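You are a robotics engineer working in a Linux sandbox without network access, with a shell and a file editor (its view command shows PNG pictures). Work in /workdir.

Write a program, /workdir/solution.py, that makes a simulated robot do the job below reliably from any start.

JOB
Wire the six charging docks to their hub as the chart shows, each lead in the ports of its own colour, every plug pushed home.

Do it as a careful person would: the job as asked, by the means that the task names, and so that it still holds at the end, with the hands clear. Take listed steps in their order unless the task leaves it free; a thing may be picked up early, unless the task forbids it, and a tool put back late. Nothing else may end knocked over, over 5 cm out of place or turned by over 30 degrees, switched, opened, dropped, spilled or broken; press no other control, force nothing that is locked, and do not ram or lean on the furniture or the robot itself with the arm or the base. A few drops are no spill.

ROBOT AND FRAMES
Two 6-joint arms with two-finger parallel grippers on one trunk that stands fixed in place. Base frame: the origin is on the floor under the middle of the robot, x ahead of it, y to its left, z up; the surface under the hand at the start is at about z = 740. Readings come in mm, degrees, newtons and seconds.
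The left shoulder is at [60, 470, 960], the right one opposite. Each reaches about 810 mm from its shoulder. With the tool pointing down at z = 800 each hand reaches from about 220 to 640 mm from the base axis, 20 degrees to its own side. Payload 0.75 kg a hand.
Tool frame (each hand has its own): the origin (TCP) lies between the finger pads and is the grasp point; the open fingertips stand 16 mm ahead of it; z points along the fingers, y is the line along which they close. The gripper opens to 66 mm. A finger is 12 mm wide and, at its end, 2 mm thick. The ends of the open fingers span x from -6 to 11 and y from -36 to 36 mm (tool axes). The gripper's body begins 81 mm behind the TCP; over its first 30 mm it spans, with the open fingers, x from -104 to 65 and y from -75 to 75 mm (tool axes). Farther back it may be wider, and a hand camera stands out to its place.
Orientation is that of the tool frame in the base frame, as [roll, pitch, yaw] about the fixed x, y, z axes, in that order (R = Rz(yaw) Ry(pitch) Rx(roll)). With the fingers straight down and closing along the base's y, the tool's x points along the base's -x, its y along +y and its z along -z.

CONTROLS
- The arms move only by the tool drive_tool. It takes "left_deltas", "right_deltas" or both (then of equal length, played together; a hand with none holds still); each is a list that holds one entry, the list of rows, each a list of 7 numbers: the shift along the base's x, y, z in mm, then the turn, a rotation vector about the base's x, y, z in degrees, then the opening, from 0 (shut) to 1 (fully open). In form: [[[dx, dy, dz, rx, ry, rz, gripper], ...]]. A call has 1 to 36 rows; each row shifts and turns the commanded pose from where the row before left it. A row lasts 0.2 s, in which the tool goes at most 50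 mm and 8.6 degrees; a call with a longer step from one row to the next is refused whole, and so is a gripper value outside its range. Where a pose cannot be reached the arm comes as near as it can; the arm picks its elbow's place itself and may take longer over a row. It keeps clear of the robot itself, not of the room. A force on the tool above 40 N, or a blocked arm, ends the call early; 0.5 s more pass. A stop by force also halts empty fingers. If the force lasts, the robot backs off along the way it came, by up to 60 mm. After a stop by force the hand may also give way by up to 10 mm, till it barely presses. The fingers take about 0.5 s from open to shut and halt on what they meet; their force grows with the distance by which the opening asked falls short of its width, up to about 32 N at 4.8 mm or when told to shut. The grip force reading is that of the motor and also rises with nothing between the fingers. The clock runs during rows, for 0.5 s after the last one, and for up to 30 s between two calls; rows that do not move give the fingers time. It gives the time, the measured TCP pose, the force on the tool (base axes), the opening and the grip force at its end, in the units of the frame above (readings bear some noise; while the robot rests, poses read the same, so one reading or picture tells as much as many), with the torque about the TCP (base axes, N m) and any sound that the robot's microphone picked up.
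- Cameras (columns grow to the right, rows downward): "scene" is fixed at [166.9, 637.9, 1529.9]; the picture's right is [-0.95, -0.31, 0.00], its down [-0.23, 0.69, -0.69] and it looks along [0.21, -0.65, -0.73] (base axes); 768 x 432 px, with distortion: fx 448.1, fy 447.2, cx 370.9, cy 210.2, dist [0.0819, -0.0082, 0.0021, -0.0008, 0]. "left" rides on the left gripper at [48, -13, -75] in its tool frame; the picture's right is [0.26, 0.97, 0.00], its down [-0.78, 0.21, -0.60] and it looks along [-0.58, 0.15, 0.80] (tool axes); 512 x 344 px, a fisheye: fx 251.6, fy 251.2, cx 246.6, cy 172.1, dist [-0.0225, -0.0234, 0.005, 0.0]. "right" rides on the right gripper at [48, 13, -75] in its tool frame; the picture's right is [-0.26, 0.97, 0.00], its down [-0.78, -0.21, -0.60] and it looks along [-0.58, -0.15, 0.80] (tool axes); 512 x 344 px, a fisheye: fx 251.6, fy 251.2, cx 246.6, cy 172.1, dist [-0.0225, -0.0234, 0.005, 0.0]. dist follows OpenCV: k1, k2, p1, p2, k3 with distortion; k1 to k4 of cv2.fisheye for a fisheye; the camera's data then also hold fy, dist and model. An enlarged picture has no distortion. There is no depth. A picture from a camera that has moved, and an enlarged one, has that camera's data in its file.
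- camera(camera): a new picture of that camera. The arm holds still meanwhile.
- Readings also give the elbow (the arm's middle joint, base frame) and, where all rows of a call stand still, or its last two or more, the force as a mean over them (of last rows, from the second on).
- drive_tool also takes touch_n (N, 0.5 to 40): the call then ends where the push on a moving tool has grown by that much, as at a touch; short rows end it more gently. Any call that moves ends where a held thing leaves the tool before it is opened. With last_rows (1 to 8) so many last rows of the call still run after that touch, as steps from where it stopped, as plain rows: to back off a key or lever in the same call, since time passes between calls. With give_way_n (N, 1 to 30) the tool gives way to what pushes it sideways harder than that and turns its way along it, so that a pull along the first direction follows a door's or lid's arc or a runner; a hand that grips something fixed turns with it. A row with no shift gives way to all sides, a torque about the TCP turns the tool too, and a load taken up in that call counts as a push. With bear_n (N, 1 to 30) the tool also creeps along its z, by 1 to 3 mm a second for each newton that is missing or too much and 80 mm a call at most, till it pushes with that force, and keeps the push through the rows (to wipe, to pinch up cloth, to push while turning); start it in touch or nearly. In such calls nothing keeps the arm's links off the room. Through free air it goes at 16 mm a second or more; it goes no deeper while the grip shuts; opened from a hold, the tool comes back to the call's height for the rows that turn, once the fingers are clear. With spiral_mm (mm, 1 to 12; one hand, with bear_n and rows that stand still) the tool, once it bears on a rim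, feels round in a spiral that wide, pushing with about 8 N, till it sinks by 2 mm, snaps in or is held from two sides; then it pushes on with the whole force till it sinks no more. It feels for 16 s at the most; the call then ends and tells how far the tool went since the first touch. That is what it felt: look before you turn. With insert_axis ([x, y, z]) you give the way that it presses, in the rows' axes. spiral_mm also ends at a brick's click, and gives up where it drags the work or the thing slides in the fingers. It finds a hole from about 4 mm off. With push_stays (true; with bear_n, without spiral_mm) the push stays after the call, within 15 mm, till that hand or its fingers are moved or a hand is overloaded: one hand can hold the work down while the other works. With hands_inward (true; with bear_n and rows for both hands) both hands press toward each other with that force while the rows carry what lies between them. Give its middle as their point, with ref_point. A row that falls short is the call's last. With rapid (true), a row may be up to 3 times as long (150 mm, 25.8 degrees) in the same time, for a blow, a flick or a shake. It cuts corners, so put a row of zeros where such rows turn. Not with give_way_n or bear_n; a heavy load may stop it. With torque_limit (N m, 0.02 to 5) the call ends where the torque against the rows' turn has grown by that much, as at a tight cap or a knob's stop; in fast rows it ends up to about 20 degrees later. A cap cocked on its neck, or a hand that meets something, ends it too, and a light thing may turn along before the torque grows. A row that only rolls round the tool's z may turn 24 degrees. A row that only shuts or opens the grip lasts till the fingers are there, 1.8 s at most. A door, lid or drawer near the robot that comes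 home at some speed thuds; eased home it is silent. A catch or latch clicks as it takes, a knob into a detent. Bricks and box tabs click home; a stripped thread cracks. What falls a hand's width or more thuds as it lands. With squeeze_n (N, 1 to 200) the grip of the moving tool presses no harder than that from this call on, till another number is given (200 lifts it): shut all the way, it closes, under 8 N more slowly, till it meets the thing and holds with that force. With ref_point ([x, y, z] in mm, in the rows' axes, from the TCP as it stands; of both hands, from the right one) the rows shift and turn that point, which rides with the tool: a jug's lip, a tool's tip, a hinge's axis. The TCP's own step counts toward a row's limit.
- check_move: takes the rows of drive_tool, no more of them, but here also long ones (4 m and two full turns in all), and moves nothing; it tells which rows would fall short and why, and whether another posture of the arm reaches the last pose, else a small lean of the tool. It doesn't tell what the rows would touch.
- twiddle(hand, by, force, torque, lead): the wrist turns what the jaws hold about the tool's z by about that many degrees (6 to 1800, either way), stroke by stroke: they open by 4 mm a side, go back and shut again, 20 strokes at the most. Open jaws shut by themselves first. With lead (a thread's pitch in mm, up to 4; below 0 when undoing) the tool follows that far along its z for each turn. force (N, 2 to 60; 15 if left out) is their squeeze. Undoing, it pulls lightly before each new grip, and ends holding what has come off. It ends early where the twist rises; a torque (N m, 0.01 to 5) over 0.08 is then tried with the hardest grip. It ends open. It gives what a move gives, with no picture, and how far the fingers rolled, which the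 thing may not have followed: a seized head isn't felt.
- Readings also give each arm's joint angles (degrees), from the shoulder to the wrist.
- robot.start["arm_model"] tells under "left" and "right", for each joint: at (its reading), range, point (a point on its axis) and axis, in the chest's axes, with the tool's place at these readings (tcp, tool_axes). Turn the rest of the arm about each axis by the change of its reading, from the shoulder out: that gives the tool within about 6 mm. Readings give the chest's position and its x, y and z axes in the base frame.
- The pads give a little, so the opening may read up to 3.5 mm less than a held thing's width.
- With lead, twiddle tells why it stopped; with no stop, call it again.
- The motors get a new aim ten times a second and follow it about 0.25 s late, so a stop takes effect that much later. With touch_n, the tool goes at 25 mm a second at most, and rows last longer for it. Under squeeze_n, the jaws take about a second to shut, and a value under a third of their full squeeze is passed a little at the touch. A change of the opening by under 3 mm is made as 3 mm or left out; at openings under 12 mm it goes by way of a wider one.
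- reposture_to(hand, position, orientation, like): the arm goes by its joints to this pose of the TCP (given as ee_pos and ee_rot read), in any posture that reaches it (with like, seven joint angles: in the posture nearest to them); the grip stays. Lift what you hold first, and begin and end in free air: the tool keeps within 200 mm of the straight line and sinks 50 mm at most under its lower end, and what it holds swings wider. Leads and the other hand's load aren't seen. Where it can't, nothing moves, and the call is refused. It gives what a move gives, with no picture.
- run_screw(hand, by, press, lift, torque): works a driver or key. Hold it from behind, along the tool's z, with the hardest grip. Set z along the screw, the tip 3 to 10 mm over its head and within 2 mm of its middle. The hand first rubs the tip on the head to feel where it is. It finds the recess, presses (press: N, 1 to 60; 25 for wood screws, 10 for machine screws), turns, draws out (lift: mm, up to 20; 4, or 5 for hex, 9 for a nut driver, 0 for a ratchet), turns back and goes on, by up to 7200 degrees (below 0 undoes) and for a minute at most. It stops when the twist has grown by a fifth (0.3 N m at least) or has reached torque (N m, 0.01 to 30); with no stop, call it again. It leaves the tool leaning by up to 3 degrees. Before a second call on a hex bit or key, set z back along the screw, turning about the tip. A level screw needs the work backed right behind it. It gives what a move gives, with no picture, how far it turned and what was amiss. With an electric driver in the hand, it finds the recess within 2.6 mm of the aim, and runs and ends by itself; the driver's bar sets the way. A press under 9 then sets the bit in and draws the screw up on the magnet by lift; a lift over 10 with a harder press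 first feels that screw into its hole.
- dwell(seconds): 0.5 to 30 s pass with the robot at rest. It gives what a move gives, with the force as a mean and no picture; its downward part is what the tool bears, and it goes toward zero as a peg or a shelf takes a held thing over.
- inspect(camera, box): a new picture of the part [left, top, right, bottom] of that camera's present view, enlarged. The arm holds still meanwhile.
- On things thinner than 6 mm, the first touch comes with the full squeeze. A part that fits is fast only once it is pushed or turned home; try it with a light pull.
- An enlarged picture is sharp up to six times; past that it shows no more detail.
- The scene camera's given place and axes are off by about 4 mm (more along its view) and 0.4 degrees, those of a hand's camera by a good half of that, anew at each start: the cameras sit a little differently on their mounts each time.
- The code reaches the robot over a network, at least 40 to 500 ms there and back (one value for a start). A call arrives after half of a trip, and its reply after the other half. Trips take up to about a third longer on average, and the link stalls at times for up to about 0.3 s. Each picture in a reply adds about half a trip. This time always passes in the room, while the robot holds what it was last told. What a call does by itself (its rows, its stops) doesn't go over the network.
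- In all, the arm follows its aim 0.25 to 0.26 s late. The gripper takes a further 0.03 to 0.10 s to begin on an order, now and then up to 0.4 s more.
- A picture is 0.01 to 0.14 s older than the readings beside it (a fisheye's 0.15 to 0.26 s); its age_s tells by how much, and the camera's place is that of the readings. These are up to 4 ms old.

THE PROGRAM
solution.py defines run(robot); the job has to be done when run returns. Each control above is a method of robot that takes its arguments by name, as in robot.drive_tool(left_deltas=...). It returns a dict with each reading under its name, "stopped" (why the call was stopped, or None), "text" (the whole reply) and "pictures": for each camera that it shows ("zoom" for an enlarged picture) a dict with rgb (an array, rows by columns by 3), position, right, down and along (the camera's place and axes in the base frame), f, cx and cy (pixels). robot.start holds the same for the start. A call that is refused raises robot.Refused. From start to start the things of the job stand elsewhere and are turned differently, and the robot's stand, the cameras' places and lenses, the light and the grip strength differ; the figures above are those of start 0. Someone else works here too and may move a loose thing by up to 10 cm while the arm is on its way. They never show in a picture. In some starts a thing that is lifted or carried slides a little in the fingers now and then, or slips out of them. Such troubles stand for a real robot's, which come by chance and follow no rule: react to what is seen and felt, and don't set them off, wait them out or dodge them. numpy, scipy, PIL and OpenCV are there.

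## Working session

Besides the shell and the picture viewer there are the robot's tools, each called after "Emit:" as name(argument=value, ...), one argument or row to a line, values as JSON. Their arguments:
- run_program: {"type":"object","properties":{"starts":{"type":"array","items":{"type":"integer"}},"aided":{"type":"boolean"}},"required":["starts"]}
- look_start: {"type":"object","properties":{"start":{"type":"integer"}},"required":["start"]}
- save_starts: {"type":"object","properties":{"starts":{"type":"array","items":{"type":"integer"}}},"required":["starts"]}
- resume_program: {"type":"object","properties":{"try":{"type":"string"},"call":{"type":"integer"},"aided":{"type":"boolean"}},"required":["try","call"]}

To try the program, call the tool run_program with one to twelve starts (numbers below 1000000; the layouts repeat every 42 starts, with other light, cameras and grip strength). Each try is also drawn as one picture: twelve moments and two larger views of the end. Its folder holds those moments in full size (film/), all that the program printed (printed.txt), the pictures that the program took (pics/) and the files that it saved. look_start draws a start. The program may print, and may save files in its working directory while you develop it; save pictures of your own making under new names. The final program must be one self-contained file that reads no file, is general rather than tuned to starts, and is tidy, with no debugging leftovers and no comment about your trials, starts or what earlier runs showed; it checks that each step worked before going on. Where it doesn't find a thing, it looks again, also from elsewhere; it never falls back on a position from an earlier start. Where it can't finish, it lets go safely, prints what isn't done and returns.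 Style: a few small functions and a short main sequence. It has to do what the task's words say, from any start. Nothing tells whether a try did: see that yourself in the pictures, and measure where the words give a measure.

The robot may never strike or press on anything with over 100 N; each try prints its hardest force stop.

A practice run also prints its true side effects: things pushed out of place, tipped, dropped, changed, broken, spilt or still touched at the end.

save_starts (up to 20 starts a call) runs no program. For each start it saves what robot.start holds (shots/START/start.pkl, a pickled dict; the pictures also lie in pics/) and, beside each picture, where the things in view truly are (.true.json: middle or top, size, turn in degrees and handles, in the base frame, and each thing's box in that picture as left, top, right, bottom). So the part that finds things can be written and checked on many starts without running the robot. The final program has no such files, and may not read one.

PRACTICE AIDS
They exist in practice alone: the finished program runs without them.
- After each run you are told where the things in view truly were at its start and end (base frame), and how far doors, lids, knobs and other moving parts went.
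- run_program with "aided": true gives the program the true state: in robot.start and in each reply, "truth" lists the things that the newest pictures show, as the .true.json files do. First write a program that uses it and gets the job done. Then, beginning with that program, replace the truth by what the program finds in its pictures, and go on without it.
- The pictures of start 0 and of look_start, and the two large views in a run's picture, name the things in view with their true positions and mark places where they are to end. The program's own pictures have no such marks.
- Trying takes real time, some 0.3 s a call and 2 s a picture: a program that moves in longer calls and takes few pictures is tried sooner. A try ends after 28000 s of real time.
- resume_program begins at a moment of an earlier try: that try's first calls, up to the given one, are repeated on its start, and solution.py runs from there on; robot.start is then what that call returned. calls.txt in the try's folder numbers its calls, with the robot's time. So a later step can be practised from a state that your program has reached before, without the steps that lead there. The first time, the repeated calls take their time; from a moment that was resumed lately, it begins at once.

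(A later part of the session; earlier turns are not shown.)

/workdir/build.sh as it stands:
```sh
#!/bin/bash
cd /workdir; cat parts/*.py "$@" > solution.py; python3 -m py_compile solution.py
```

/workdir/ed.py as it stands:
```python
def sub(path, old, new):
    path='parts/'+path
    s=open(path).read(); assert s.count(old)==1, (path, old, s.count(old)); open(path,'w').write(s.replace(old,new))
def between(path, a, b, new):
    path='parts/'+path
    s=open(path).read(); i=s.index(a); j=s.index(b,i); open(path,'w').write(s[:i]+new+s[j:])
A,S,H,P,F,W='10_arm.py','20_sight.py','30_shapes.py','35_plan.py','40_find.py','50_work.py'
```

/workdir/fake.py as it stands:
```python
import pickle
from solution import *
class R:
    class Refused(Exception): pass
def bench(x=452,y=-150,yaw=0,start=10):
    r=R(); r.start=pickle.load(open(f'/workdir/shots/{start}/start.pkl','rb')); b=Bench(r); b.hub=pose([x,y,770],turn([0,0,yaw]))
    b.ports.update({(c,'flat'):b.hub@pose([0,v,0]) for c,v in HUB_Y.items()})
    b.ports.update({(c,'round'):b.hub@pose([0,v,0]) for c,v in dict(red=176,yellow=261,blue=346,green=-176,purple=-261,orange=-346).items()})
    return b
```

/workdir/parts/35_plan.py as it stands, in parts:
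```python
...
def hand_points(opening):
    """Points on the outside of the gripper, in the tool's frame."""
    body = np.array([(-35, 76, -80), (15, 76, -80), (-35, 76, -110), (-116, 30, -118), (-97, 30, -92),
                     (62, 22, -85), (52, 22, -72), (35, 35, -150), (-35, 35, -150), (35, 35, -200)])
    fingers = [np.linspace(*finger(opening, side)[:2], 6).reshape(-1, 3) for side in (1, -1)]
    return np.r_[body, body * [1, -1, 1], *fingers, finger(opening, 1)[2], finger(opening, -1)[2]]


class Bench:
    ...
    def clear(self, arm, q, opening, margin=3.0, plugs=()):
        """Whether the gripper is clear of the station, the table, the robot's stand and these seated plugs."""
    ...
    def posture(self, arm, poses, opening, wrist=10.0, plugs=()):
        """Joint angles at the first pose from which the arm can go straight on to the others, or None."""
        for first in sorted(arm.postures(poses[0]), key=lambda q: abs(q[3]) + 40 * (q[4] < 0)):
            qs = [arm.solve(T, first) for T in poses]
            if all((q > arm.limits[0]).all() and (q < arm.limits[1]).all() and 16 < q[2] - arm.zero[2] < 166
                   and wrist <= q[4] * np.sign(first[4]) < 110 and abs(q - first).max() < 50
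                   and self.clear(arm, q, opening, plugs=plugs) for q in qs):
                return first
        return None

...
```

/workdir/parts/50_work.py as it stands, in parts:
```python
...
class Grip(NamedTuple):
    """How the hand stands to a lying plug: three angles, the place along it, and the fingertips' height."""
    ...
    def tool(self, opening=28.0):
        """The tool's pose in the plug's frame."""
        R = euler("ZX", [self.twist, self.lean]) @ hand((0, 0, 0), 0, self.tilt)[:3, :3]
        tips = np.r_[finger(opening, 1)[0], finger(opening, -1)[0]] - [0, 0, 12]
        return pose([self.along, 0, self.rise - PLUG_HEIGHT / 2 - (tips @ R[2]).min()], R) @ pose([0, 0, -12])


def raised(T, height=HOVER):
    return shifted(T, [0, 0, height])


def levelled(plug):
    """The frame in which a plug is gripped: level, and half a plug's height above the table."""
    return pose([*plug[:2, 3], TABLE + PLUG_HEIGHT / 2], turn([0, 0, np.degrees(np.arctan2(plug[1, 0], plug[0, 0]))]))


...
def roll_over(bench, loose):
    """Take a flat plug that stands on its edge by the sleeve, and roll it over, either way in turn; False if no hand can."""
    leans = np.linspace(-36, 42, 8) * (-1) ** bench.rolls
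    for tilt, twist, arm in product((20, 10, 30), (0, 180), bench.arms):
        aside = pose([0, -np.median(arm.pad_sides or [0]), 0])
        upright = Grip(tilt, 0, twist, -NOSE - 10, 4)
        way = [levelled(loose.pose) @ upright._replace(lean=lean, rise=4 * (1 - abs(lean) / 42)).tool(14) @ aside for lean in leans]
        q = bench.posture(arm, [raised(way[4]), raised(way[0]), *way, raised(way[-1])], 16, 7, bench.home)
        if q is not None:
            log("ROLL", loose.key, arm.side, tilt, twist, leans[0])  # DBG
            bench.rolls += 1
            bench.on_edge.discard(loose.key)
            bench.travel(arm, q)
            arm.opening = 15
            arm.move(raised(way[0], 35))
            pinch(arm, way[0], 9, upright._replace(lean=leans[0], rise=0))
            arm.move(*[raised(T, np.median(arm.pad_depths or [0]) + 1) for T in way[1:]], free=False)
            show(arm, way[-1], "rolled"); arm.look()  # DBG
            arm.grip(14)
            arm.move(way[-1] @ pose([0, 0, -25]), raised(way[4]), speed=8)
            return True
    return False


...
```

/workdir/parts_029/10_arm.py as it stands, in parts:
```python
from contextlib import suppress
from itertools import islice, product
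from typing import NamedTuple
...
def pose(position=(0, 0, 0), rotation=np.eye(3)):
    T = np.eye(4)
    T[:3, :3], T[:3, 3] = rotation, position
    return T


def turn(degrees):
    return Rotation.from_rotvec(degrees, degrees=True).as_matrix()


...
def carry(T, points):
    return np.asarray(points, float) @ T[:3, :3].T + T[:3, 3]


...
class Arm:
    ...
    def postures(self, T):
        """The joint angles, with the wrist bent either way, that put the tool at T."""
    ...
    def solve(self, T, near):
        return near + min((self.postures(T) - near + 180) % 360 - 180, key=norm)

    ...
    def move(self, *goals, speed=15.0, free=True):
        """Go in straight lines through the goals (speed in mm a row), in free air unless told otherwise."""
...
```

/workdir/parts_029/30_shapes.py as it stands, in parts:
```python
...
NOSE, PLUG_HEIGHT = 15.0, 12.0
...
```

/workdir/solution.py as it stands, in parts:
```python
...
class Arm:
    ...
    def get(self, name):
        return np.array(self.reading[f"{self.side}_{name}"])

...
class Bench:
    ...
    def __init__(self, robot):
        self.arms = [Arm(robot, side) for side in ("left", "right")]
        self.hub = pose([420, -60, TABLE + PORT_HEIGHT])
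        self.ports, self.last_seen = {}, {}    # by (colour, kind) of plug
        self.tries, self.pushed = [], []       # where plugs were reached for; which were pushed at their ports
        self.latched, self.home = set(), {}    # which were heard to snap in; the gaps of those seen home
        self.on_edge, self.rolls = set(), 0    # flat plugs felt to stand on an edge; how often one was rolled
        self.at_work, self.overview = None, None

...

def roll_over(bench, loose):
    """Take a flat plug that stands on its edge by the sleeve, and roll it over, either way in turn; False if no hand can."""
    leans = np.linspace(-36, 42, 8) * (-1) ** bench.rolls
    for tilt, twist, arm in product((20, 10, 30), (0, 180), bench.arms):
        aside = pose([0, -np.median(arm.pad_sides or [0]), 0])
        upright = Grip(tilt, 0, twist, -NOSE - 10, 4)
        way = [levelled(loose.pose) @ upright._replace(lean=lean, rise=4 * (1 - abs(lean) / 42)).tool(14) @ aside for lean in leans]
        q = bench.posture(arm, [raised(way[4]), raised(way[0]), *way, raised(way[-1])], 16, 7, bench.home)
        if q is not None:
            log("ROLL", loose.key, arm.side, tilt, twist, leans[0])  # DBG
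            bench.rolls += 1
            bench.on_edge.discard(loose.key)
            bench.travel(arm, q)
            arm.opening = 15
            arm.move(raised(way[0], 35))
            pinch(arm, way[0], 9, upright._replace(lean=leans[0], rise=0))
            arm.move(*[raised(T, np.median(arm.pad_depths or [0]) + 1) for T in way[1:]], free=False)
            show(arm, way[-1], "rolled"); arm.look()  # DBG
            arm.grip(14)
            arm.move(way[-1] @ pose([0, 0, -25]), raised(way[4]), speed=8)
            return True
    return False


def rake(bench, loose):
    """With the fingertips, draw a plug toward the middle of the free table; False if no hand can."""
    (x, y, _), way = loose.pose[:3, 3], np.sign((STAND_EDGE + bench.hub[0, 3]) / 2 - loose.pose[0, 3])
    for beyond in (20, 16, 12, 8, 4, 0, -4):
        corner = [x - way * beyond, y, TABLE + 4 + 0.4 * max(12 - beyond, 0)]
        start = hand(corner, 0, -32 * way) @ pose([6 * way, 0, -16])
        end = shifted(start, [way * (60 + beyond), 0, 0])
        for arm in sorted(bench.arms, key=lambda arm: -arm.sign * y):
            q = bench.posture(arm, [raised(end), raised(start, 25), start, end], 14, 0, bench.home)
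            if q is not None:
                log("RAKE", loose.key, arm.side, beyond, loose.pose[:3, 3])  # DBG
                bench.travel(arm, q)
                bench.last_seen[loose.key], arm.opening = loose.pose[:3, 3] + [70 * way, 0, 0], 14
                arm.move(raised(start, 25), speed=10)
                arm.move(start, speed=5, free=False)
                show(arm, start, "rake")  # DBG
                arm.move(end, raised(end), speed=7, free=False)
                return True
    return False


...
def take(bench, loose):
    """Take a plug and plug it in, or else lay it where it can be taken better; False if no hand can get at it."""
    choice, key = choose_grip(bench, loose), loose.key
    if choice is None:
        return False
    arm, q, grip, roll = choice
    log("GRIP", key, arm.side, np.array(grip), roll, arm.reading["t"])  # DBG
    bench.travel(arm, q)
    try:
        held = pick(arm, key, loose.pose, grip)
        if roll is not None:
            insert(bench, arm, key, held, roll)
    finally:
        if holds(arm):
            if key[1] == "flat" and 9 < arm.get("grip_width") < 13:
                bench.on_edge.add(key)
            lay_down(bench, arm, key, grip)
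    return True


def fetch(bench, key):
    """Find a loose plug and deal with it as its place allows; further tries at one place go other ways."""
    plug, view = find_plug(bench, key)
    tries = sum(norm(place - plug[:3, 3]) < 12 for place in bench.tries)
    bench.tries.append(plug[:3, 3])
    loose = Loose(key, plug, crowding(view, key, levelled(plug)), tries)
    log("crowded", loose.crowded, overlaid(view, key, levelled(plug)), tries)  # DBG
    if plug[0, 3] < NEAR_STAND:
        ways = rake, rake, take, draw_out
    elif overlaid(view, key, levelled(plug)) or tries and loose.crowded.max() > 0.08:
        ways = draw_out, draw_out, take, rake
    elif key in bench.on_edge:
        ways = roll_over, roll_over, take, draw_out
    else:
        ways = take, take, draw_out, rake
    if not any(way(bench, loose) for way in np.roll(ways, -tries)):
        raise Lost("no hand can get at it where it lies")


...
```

```bash
cd /workdir && ./build.sh dbg.py && cat > t_roll.py <<'E'
from fake import *
b=bench(502,-100)
def why(bench, arm, poses, opening, wrist):
    out=[]
    for first in sorted(arm.postures(poses[0]), key=lambda q: abs(q[3]) + 40 * (q[4] < 0)):
        qs=[arm.solve(T,first) for T in poses]; r=set()
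        for q in qs:
            if not((q > arm.limits[0]).all() and (q < arm.limits[1]).all()): r.add('lim')
            if not 16 < q[2] - arm.zero[2] < 166: r.add('elbow')
            if not wrist <= q[4] * np.sign(first[4]) < 110: r.add('wrist')
            if not abs(q-first).max()<50: r.add('far%d'%(abs(q-first).max()//20*20))
            if not bench.clear(arm,q,opening): r.add('clear')
        out.append(sorted(r))
    return out
for x,y,yaw in ((350,-100,0),(350,-100,90),(350,-100,-90),(350,50,45)):
  plug=pose([x,y,746],turn([0,0,yaw]))
  for lo,hi in ((-36,42),(-30,36)):
    leans=np.linspace(lo,hi,8)
    for tilt,twist,arm in product((20,),(0,180),b.arms):
        upright = Grip(tilt, 0, twist, -NOSE - 10, 4)
        way = [levelled(plug) @ upright._replace(lean=lean, rise=4 * (1 - abs(lean) / 42)).tool(14) for lean in leans]
        print(x,y,yaw,lo,hi,tilt,twist,arm.side,why(b,arm,[raised(way[4]), raised(way[0]), *way, raised(way[-1])],16,7))
local=hand_points(16)
for lean in (30,36,42):
    T=pose([0,0,6])@Grip(20,lean,0,-25,0).tool(14); print(lean,carry(T,local)[local[:,2]<-50][:,2].min(), carry(T,local)[:,2].min())
E
python3 t_roll.py
```

```text
350 -100 0 -36 42 20 0 left [['clear', 'elbow', 'far60', 'far80', 'lim', 'wrist'], ['clear', 'elbow', 'far60', 'far80', 'lim', 'wrist']]
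350 -100 0 -36 42 20 0 right [['far40', 'wrist'], ['far40', 'lim', 'wrist']]
350 -100 0 -36 42 20 180 left [['clear', 'elbow', 'lim', 'wrist'], ['clear', 'elbow', 'lim', 'wrist']]
350 -100 0 -36 42 20 180 right [['elbow', 'far40', 'far60', 'lim', 'wrist'], ['elbow', 'far40', 'far60', 'lim', 'wrist']]
350 -100 0 -30 36 20 0 left [['elbow', 'far40', 'far60', 'lim', 'wrist'], ['elbow', 'far40', 'far60', 'lim', 'wrist']]
350 -100 0 -30 36 20 0 right [['far40', 'wrist'], ['far40', 'lim', 'wrist']]
350 -100 0 -30 36 20 180 left [['elbow', 'lim', 'wrist'], ['elbow', 'lim', 'wrist']]
350 -100 0 -30 36 20 180 right [['far40', 'lim', 'wrist'], ['far40', 'lim', 'wrist']]
350 -100 90 -36 42 20 0 left [['elbow', 'lim', 'wrist'], ['elbow', 'lim', 'wrist']]
350 -100 90 -36 42 20 0 right [['far40', 'far60', 'wrist'], ['far40', 'far60', 'wrist']]
350 -100 90 -36 42 20 180 left [['elbow', 'far40', 'lim'], ['elbow', 'far40', 'lim']]
350 -100 90 -36 42 20 180 right [['lim', 'wrist'], ['lim', 'wrist']]
350 -100 90 -30 36 20 0 left [['elbow', 'lim', 'wrist'], ['elbow', 'lim', 'wrist']]
350 -100 90 -30 36 20 0 right [['far40', 'far60', 'wrist'], ['far40', 'far60', 'lim', 'wrist']]
350 -100 90 -30 36 20 180 left [['elbow', 'lim'], ['elbow', 'lim']]
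350 -100 90 -30 36 20 180 right [['lim'], ['lim']]
350 -100 -90 -36 42 20 0 left [['elbow', 'far40', 'far60', 'lim'], ['elbow', 'far40', 'far60', 'lim']]
350 -100 -90 -36 42 20 0 right [['elbow', 'far40', 'lim', 'wrist'], ['elbow', 'far40', 'lim', 'wrist']]
350 -100 -90 -36 42 20 180 left [['elbow', 'lim', 'wrist'], ['elbow', 'lim', 'wrist']]
350 -100 -90 -36 42 20 180 right [['far60', 'far80', 'wrist'], ['far60', 'far80', 'lim', 'wrist']]
350 -100 -90 -30 36 20 0 left [['elbow', 'far40', 'far60', 'lim'], ['elbow', 'far40', 'far60', 'lim']]
350 -100 -90 -30 36 20 0 right [['elbow', 'far40', 'lim', 'wrist'], ['elbow', 'far40', 'lim', 'wrist']]
350 -100 -90 -30 36 20 180 left [['elbow', 'lim', 'wrist'], ['elbow', 'lim', 'wrist']]
350 -100 -90 -30 36 20 180 right [['far40', 'far60', 'far80', 'wrist'], ['far40', 'far60', 'far80', 'lim', 'wrist']]
350 50 45 -36 42 20 0 left [['clear', 'elbow', 'far40', 'far60', 'lim', 'wrist'], ['clear', 'elbow', 'far40', 'far60', 'lim', 'wrist']]
350 50 45 -36 42 20 0 right [['clear', 'far40', 'far60'], ['clear', 'far40', 'far60', 'lim']]
350 50 45 -36 42 20 180 left [['elbow', 'far60', 'far80', 'lim', 'wrist'], ['elbow', 'far60', 'far80', 'lim', 'wrist']]
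350 50 45 -36 42 20 180 right [['clear', 'elbow', 'lim', 'wrist'], ['clear', 'elbow', 'lim', 'wrist']]
350 50 45 -30 36 20 0 left [['clear', 'elbow', 'far40', 'lim', 'wrist'], ['clear', 'elbow', 'far40', 'lim', 'wrist']]
350 50 45 -30 36 20 0 right [['clear', 'far40'], ['clear', 'far40', 'lim']]
350 50 45 -30 36 20 180 left [['elbow', 'far60', 'far80', 'lim', 'wrist'], ['elbow', 'far60', 'far80', 'lim', 'wrist']]
350 50 45 -30 36 20 180 right [['clear', 'elbow', 'lim', 'wrist'], ['clear', 'elbow', 'lim', 'wrist']]
30 41.95879421500567 -0.5
36 31.109907892718265 -0.5877852522924734
42 19.920174909391495 -0.6691306063588591
```

```bash
cd /workdir && cat > t_roll.py <<'E'
from fake import *
b=bench(502,-100)
def ok(bench, arm, poses, opening, wrist):
    for first in sorted(arm.postures(poses[0]), key=lambda q: abs(q[3]) + 40 * (q[4] < 0)):
        qs=[first]
        for T in poses: qs.append(arm.solve(T,qs[-1]))
        if abs(np.diff(qs,axis=0)).max()<50 and all((q > arm.limits[0]).all() and (q < arm.limits[1]).all() and 16 < q[2] - arm.zero[2] < 166 and wrist <= q[4] * np.sign(first[4]) < 110 and bench.clear(arm,q,opening) for q in qs): return True
    return False
for yaw in (0,45,90,-45,-90,180):
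  row=[]
  for x,y in product((300,350,400),(-200,-100,0,100)):
    plug=pose([x,y,746],turn([0,0,yaw])); s=''
    for sg in (1,-1):
      leans=np.linspace(-36,42,8)*sg; c='.'
      for tilt,twist,arm in product((10,0,20,-10,30),(0,180),b.arms):
        upright = Grip(tilt, 0, twist, -NOSE - 10, 4)
        way = [levelled(plug) @ upright._replace(lean=lean, rise=4 * (1 - abs(lean) / 42)).tool(14) for lean in leans]
        if ok(b,arm,[raised(way[0]), *way, raised(way[-1])],16,7): c=str((10,0,20,-10,30).index(tilt)); break
      s+=c
    row.append(s)
  print(yaw,' '.join(row))
E
python3 t_roll.py
```

```text
0 11 11 .. 11 11 11 .. 11 11 .. .. ..
45 .. .. .. .. 13 13 1. .. 00 00 00 ..
90 .. .. .. .. 1. 0. 2. .0 .. .. .. ..
-45 .. .. .. .. .2 .. .1 31 .. .. 00 00
-90 .. .. .. .. 1. 0. .2 .0 .. .. .. ..
180 11 11 .. 11 11 .. .. .. 00 .. .. ..
```

```bash
cd /workdir && cat > e.py <<'E'
from ed import *
sub(P,'''            qs = [arm.solve(T, first) for T in poses]
''','''            qs = list(accumulate(poses[1:], lambda q, T: arm.solve(T, q), initial=first))
''')
sub(P,'''                   and wrist <= q[4] * np.sign(first[4]) < 110 and abs(q - first).max() < 50
                   and self.clear(arm, q, opening, plugs=plugs) for q in qs):
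''','''                   and wrist <= q[4] * np.sign(first[4]) < 110 and abs(q - last).max() < 50
                   and self.clear(arm, q, opening, plugs=plugs) for q, last in zip(qs, [first, *qs])):
''')
sub(A,'from itertools import islice, product','from itertools import accumulate, islice, product')
sub(W,'product((20, 10, 30), (0, 180), bench.arms)','product((10, 0, 20, -10), (0, 180), bench.arms)')
sub(W,'[raised(way[4]), raised(way[0]), *way, raised(way[-1])], 16, 7','[raised(way[0]), *way, raised(way[-1])], 16, 7')
sub(W,'arm.move(way[-1] @ pose([0, 0, -25]), raised(way[4]), speed=8)','arm.move(way[-1] @ pose([0, 0, -25]), raised(way[-1], 80), speed=8)')
E
python3 e.py && ./build.sh dbg.py e8.py
```

```text
(no output)
```

Emit:
run_program(
  starts=[3,24,31],
  aided=true,
)

```text
start 3: the program ran to its end; ended at 745 s after 533 calls; force stops 0; side effects: none; picture: runs/034_start3/film.png
truly, at the start (base frame, mm): blue lead middle [368.0, 132.0, 742.0]; flat blue plug middle [358.0, -37.0, 746.0], turned 177.0 degrees; round blue plug middle [377.0, 301.0, 746.0], turned -3.0 degrees; yellow lead middle [292.0, 167.0, 742.0]; flat yellow plug middle [318.0, -1.0, 746.0], turned -171.0 degrees; round yellow plug middle [267.0, 335.0, 746.0], turned 9.0 degrees; red lead middle [410.0, 144.0, 742.0]; flat red plug middle [410.0, -26.0, 746.0], turned -180.0 degrees; round red plug middle [409.0, 314.0, 746.0], turned 0.0 degrees; green lead middle [450.0, -276.0, 742.0]; flat green plug middle [458.0, -107.0, 746.0], turned -2.0 degrees; round green plug middle [443.0, -446.0, 746.0], turned 178.0 degrees; purple lead middle [276.0, -183.0, 742.0]; flat purple plug middle [261.0, -15.0, 746.0], turned 5.0 degrees; round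 purple plug middle [291.0, -353.0, 746.0], turned -175.0 degrees; orange lead middle [404.0, -370.0, 742.0]
truly, at the end (base frame, mm): blue lead middle [392.0, 174.0, 748.0]; flat blue plug middle [395.0, 19.0, 750.0], turned -115.0 degrees; round blue plug middle [487.0, 294.0, 770.0], turned -89.0 degrees; yellow lead middle [292.0, 167.0, 742.0]; flat yellow plug middle [318.0, -1.0, 746.0], turned -171.0 degrees; round yellow plug middle [267.0, 335.0, 746.0], turned 9.0 degrees; red lead middle [384.0, 171.0, 747.0]; flat red plug middle [427.0, 25.0, 746.0], turned -132.0 degrees; round red plug middle [472.0, 294.0, 751.0], turned -61.0 degrees; green lead middle [356.0, -224.0, 744.0]; flat green plug middle [395.0, -81.0, 747.0], turned -63.0 degrees; round green plug middle [417.0, -378.0, 746.0], turned -155.0 degrees; purple lead middle [276.0, -183.0, 742.0]; flat purple plug middle [261.0, -15.0, 746.0], turned 5.0 degrees; round purple plug middle [291.0, -353.0, 746.0], turned -175.0 degrees; orange lead middle [403.0, -370.0, 742.0]
green z12r-2 L16 z13r-1 R1 z12r-1 L16 z12r-1 !the fingers mi z12r-1 L16 z12r1 R1 z12r1 !the fingers mi z12r-0 R1 z14r1
red z12r3 L16 z14r0 none z14r0 L16 z19r1 none z19r2 L16 z13r2 none z13r1 none z13r1 none z13r1
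blue z12r4 L16 z14r3 R0 z17r-11 L16 z13r-10 !the fingers mi z18r-11 L16 z17r1 R0 z21r10 !the fingers mi z18r8 R0 z21r11
{'GRIP': 1, '  from': 1, 'SETBACK': 0, 'STOPPED': 0, 'PRESS': 0, 'lay down': 9, 'RAKE': 0, 'DRAW': 0, 'REFUSED': 0, 'snap': 1}

start 24: the program ran to its end; ended at 660 s after 458 calls; force stops 0; side effects: none; picture: runs/034_start24/film.png
truly, at the start (base frame, mm): blue lead middle [342.0, 148.0, 742.0]; flat blue plug middle [335.0, -21.0, 746.0], turned 178.0 degrees; round blue plug middle [349.0, 317.0, 746.0], turned -2.0 degrees; yellow lead middle [260.0, 114.0, 742.0]; flat yellow plug middle [251.0, -56.0, 746.0], turned 177.0 degrees; round yellow plug middle [268.0, 283.0, 746.0], turned -3.0 degrees; red lead middle [402.0, 24.0, 742.0]; flat red plug middle [309.0, -120.0, 746.0], turned 161.0 degrees; round red plug middle [421.0, 201.0, 746.0], turned -19.0 degrees; green lead middle [361.0, -352.0, 743.0]; flat green plug middle [374.0, -176.0, 746.0], turned 9.0 degrees; round green plug middle [427.0, -511.0, 746.0], turned -171.0 degrees; purple lead middle [233.0, -423.0, 742.0]; flat purple plug middle [234.0, -254.0, 746.0], turned 0.0 degrees; round purple plug middle [232.0, -593.0, 746.0], turned 180.0 degrees; orange lead middle [385.0, -466.0, 742.0]
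truly, at the end (base frame, mm): blue lead middle [332.0, 90.0, 748.0]; flat blue plug middle [346.0, -58.0, 746.0], turned -111.0 degrees; round blue plug middle [438.0, 195.0, 770.0], turned -90.0 degrees; yellow lead middle [259.0, 114.0, 742.0]; flat yellow plug middle [251.0, -56.0, 746.0], turned 177.0 degrees; round yellow plug middle [268.0, 283.0, 746.0], turned -3.0 degrees; red lead middle [340.0, 68.0, 744.0]; flat red plug middle [292.0, -76.0, 746.0], turned -124.0 degrees; round red plug middle [422.0, 230.0, 746.0], turned -53.0 degrees; green lead middle [329.0, -310.0, 743.0]; flat green plug middle [362.0, -138.0, 746.0], turned -52.0 degrees; round green plug middle [405.0, -468.0, 746.0], turned -174.0 degrees; purple lead middle [233.0, -423.0, 742.0]; flat purple plug middle [234.0, -254.0, 746.0], turned 0.0 degrees; round purple plug middle [232.0, -593.0, 746.0], turned 180.0 degrees; orange lead middle [382.0, -464.0, 742.0]
green z12r-5 L16 z15r-2 R1 z12r-5 L16 z12r-1 !the fingers mi z12r-2 L16 z12r-2 !the fingers mi z12r-7 !the fingers mi z12r-3 !the fingers mi z12r-3
red z12r2 L16 z12r1 R0 z18r12 L16 z15r-1 none z15r-8 L16 z14r-2 none z14r-2 none z14r1 none z14r-2
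blue z12r11 L16 z13r1 none z13r4 L16 z12r6 none z12r-0 L16 z12r-2 none z12r-0 none z12r-2 none z12r0
{'GRIP': 1, '  from': 1, 'SETBACK': 0, 'STOPPED': 0, 'PRESS': 0, 'lay down': 9, 'RAKE': 0, 'DRAW': 0, 'REFUSED': 0, 'snap': 1}

start 31: the program ran to its end; ended at 693 s after 467 calls; force stops 0; side effects: none; picture: runs/034_start31/film.png
truly, at the start (base frame, mm): blue lead middle [384.0, 30.0, 742.0]; flat blue plug middle [385.0, -140.0, 746.0], turned -180.0 degrees; round blue plug middle [383.0, 199.0, 746.0], turned 0.0 degrees; yellow lead middle [321.0, 11.0, 742.0]; flat yellow plug middle [335.0, -158.0, 746.0], turned -175.0 degrees; round yellow plug middle [306.0, 180.0, 746.0], turned 5.0 degrees; red lead middle [464.0, -15.0, 742.0]; flat red plug middle [442.0, -184.0, 746.0], turned 172.0 degrees; round red plug middle [487.0, 153.0, 746.0], turned -8.0 degrees; green lead middle [502.0, -366.0, 742.0]; flat green plug middle [495.0, -198.0, 746.0], turned 2.0 degrees; round green plug middle [509.0, -537.0, 746.0], turned -178.0 degrees; purple lead middle [344.0, -484.0, 743.0]; flat purple plug middle [323.0, -313.0, 746.0], turned 6.0 degrees; round purple plug middle [364.0, -655.0, 746.0], turned -174.0 degrees; orange lead middle [348.0, -379.0, 743.0]
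truly, at the end (base frame, mm): blue lead middle [423.0, 51.0, 749.0]; flat blue plug middle [450.0, -77.0, 748.0], turned -103.0 degrees; round blue plug middle [538.0, 145.0, 770.0], turned -89.0 degrees; yellow lead middle [320.0, 12.0, 742.0]; flat yellow plug middle [335.0, -158.0, 746.0], turned -175.0 degrees; round yellow plug middle [306.0, 180.0, 746.0], turned 5.0 degrees; red lead middle [411.0, -38.0, 743.0]; flat red plug middle [466.0, -167.0, 746.0], turned -116.0 degrees; round red plug middle [496.0, 84.0, 746.0], turned -57.0 degrees; green lead middle [418.0, -373.0, 744.0]; flat green plug middle [478.0, -269.0, 746.0], turned -90.0 degrees; round green plug middle [493.0, -511.0, 746.0], turned -143.0 degrees; purple lead middle [344.0, -484.0, 743.0]; flat purple plug middle [323.0, -313.0, 746.0], turned 6.0 degrees; round purple plug middle [364.0, -655.0, 746.0], turned -174.0 degrees; orange lead middle [348.0, -379.0, 743.0]
green z12r-7 L16 z13r0 R1 z12r-1 L16 z12r2 !the fingers mi z12r0 L16 z12r-0 !the fingers mi z12r-2 !the fingers mi z12r-1 !the fingers mi z12r0
red z12r2 L16 z12r0 none z12r1 L16 z19r-0 R0 z16r1 L16 z13r1 !the fingers mi z12r1 none z12r1 none z12r1
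blue z12r-1 L16 z15r2 none z15r2 L16 z16r2 none z16r2 L16 z17r2 none z17r1 none z17r2 none z17r2
{'GRIP': 1, '  from': 1, 'SETBACK': 0, 'STOPPED': 0, 'PRESS': 0, 'lay down': 9, 'RAKE': 0, 'DRAW': 0, 'REFUSED': 0, 'snap': 1}
```

```bash
cd /workdir && cat > e.py <<'E'
from ed import *
between(W,'def roll_over(','def rake(','')
sub(W,'''    elif key in bench.on_edge:
        ways = roll_over, roll_over, take, draw_out
''','')
sub(W,'''            if key[1] == "flat" and 9 < arm.get("grip_width") < 13:
                bench.on_edge.add(key)
''','')
sub(P,'''        self.on_edge, self.rolls = set(), 0    # flat plugs felt to stand on an edge; how often one was rolled
''','')
sub(P,'''            qs = list(accumulate(poses[1:], lambda q, T: arm.solve(T, q), initial=first))
''','''            qs = [arm.solve(T, first) for T in poses]
''')
sub(P,'''                   and wrist <= q[4] * np.sign(first[4]) < 110 and abs(q - last).max() < 50
                   and self.clear(arm, q, opening, plugs=plugs) for q, last in zip(qs, [first, *qs])):
''','''                   and wrist <= q[4] * np.sign(first[4]) < 110 and abs(q - first).max() < 50
                   and self.clear(arm, q, opening, plugs=plugs) for q in qs):
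''')
sub(A,'from itertools import accumulate, islice, product','from itertools import islice, product')
E
python3 e.py && ./build.sh dbg.py && cp -r parts parts_035 && grep -c roll_over solution.py
```

```text
0
```

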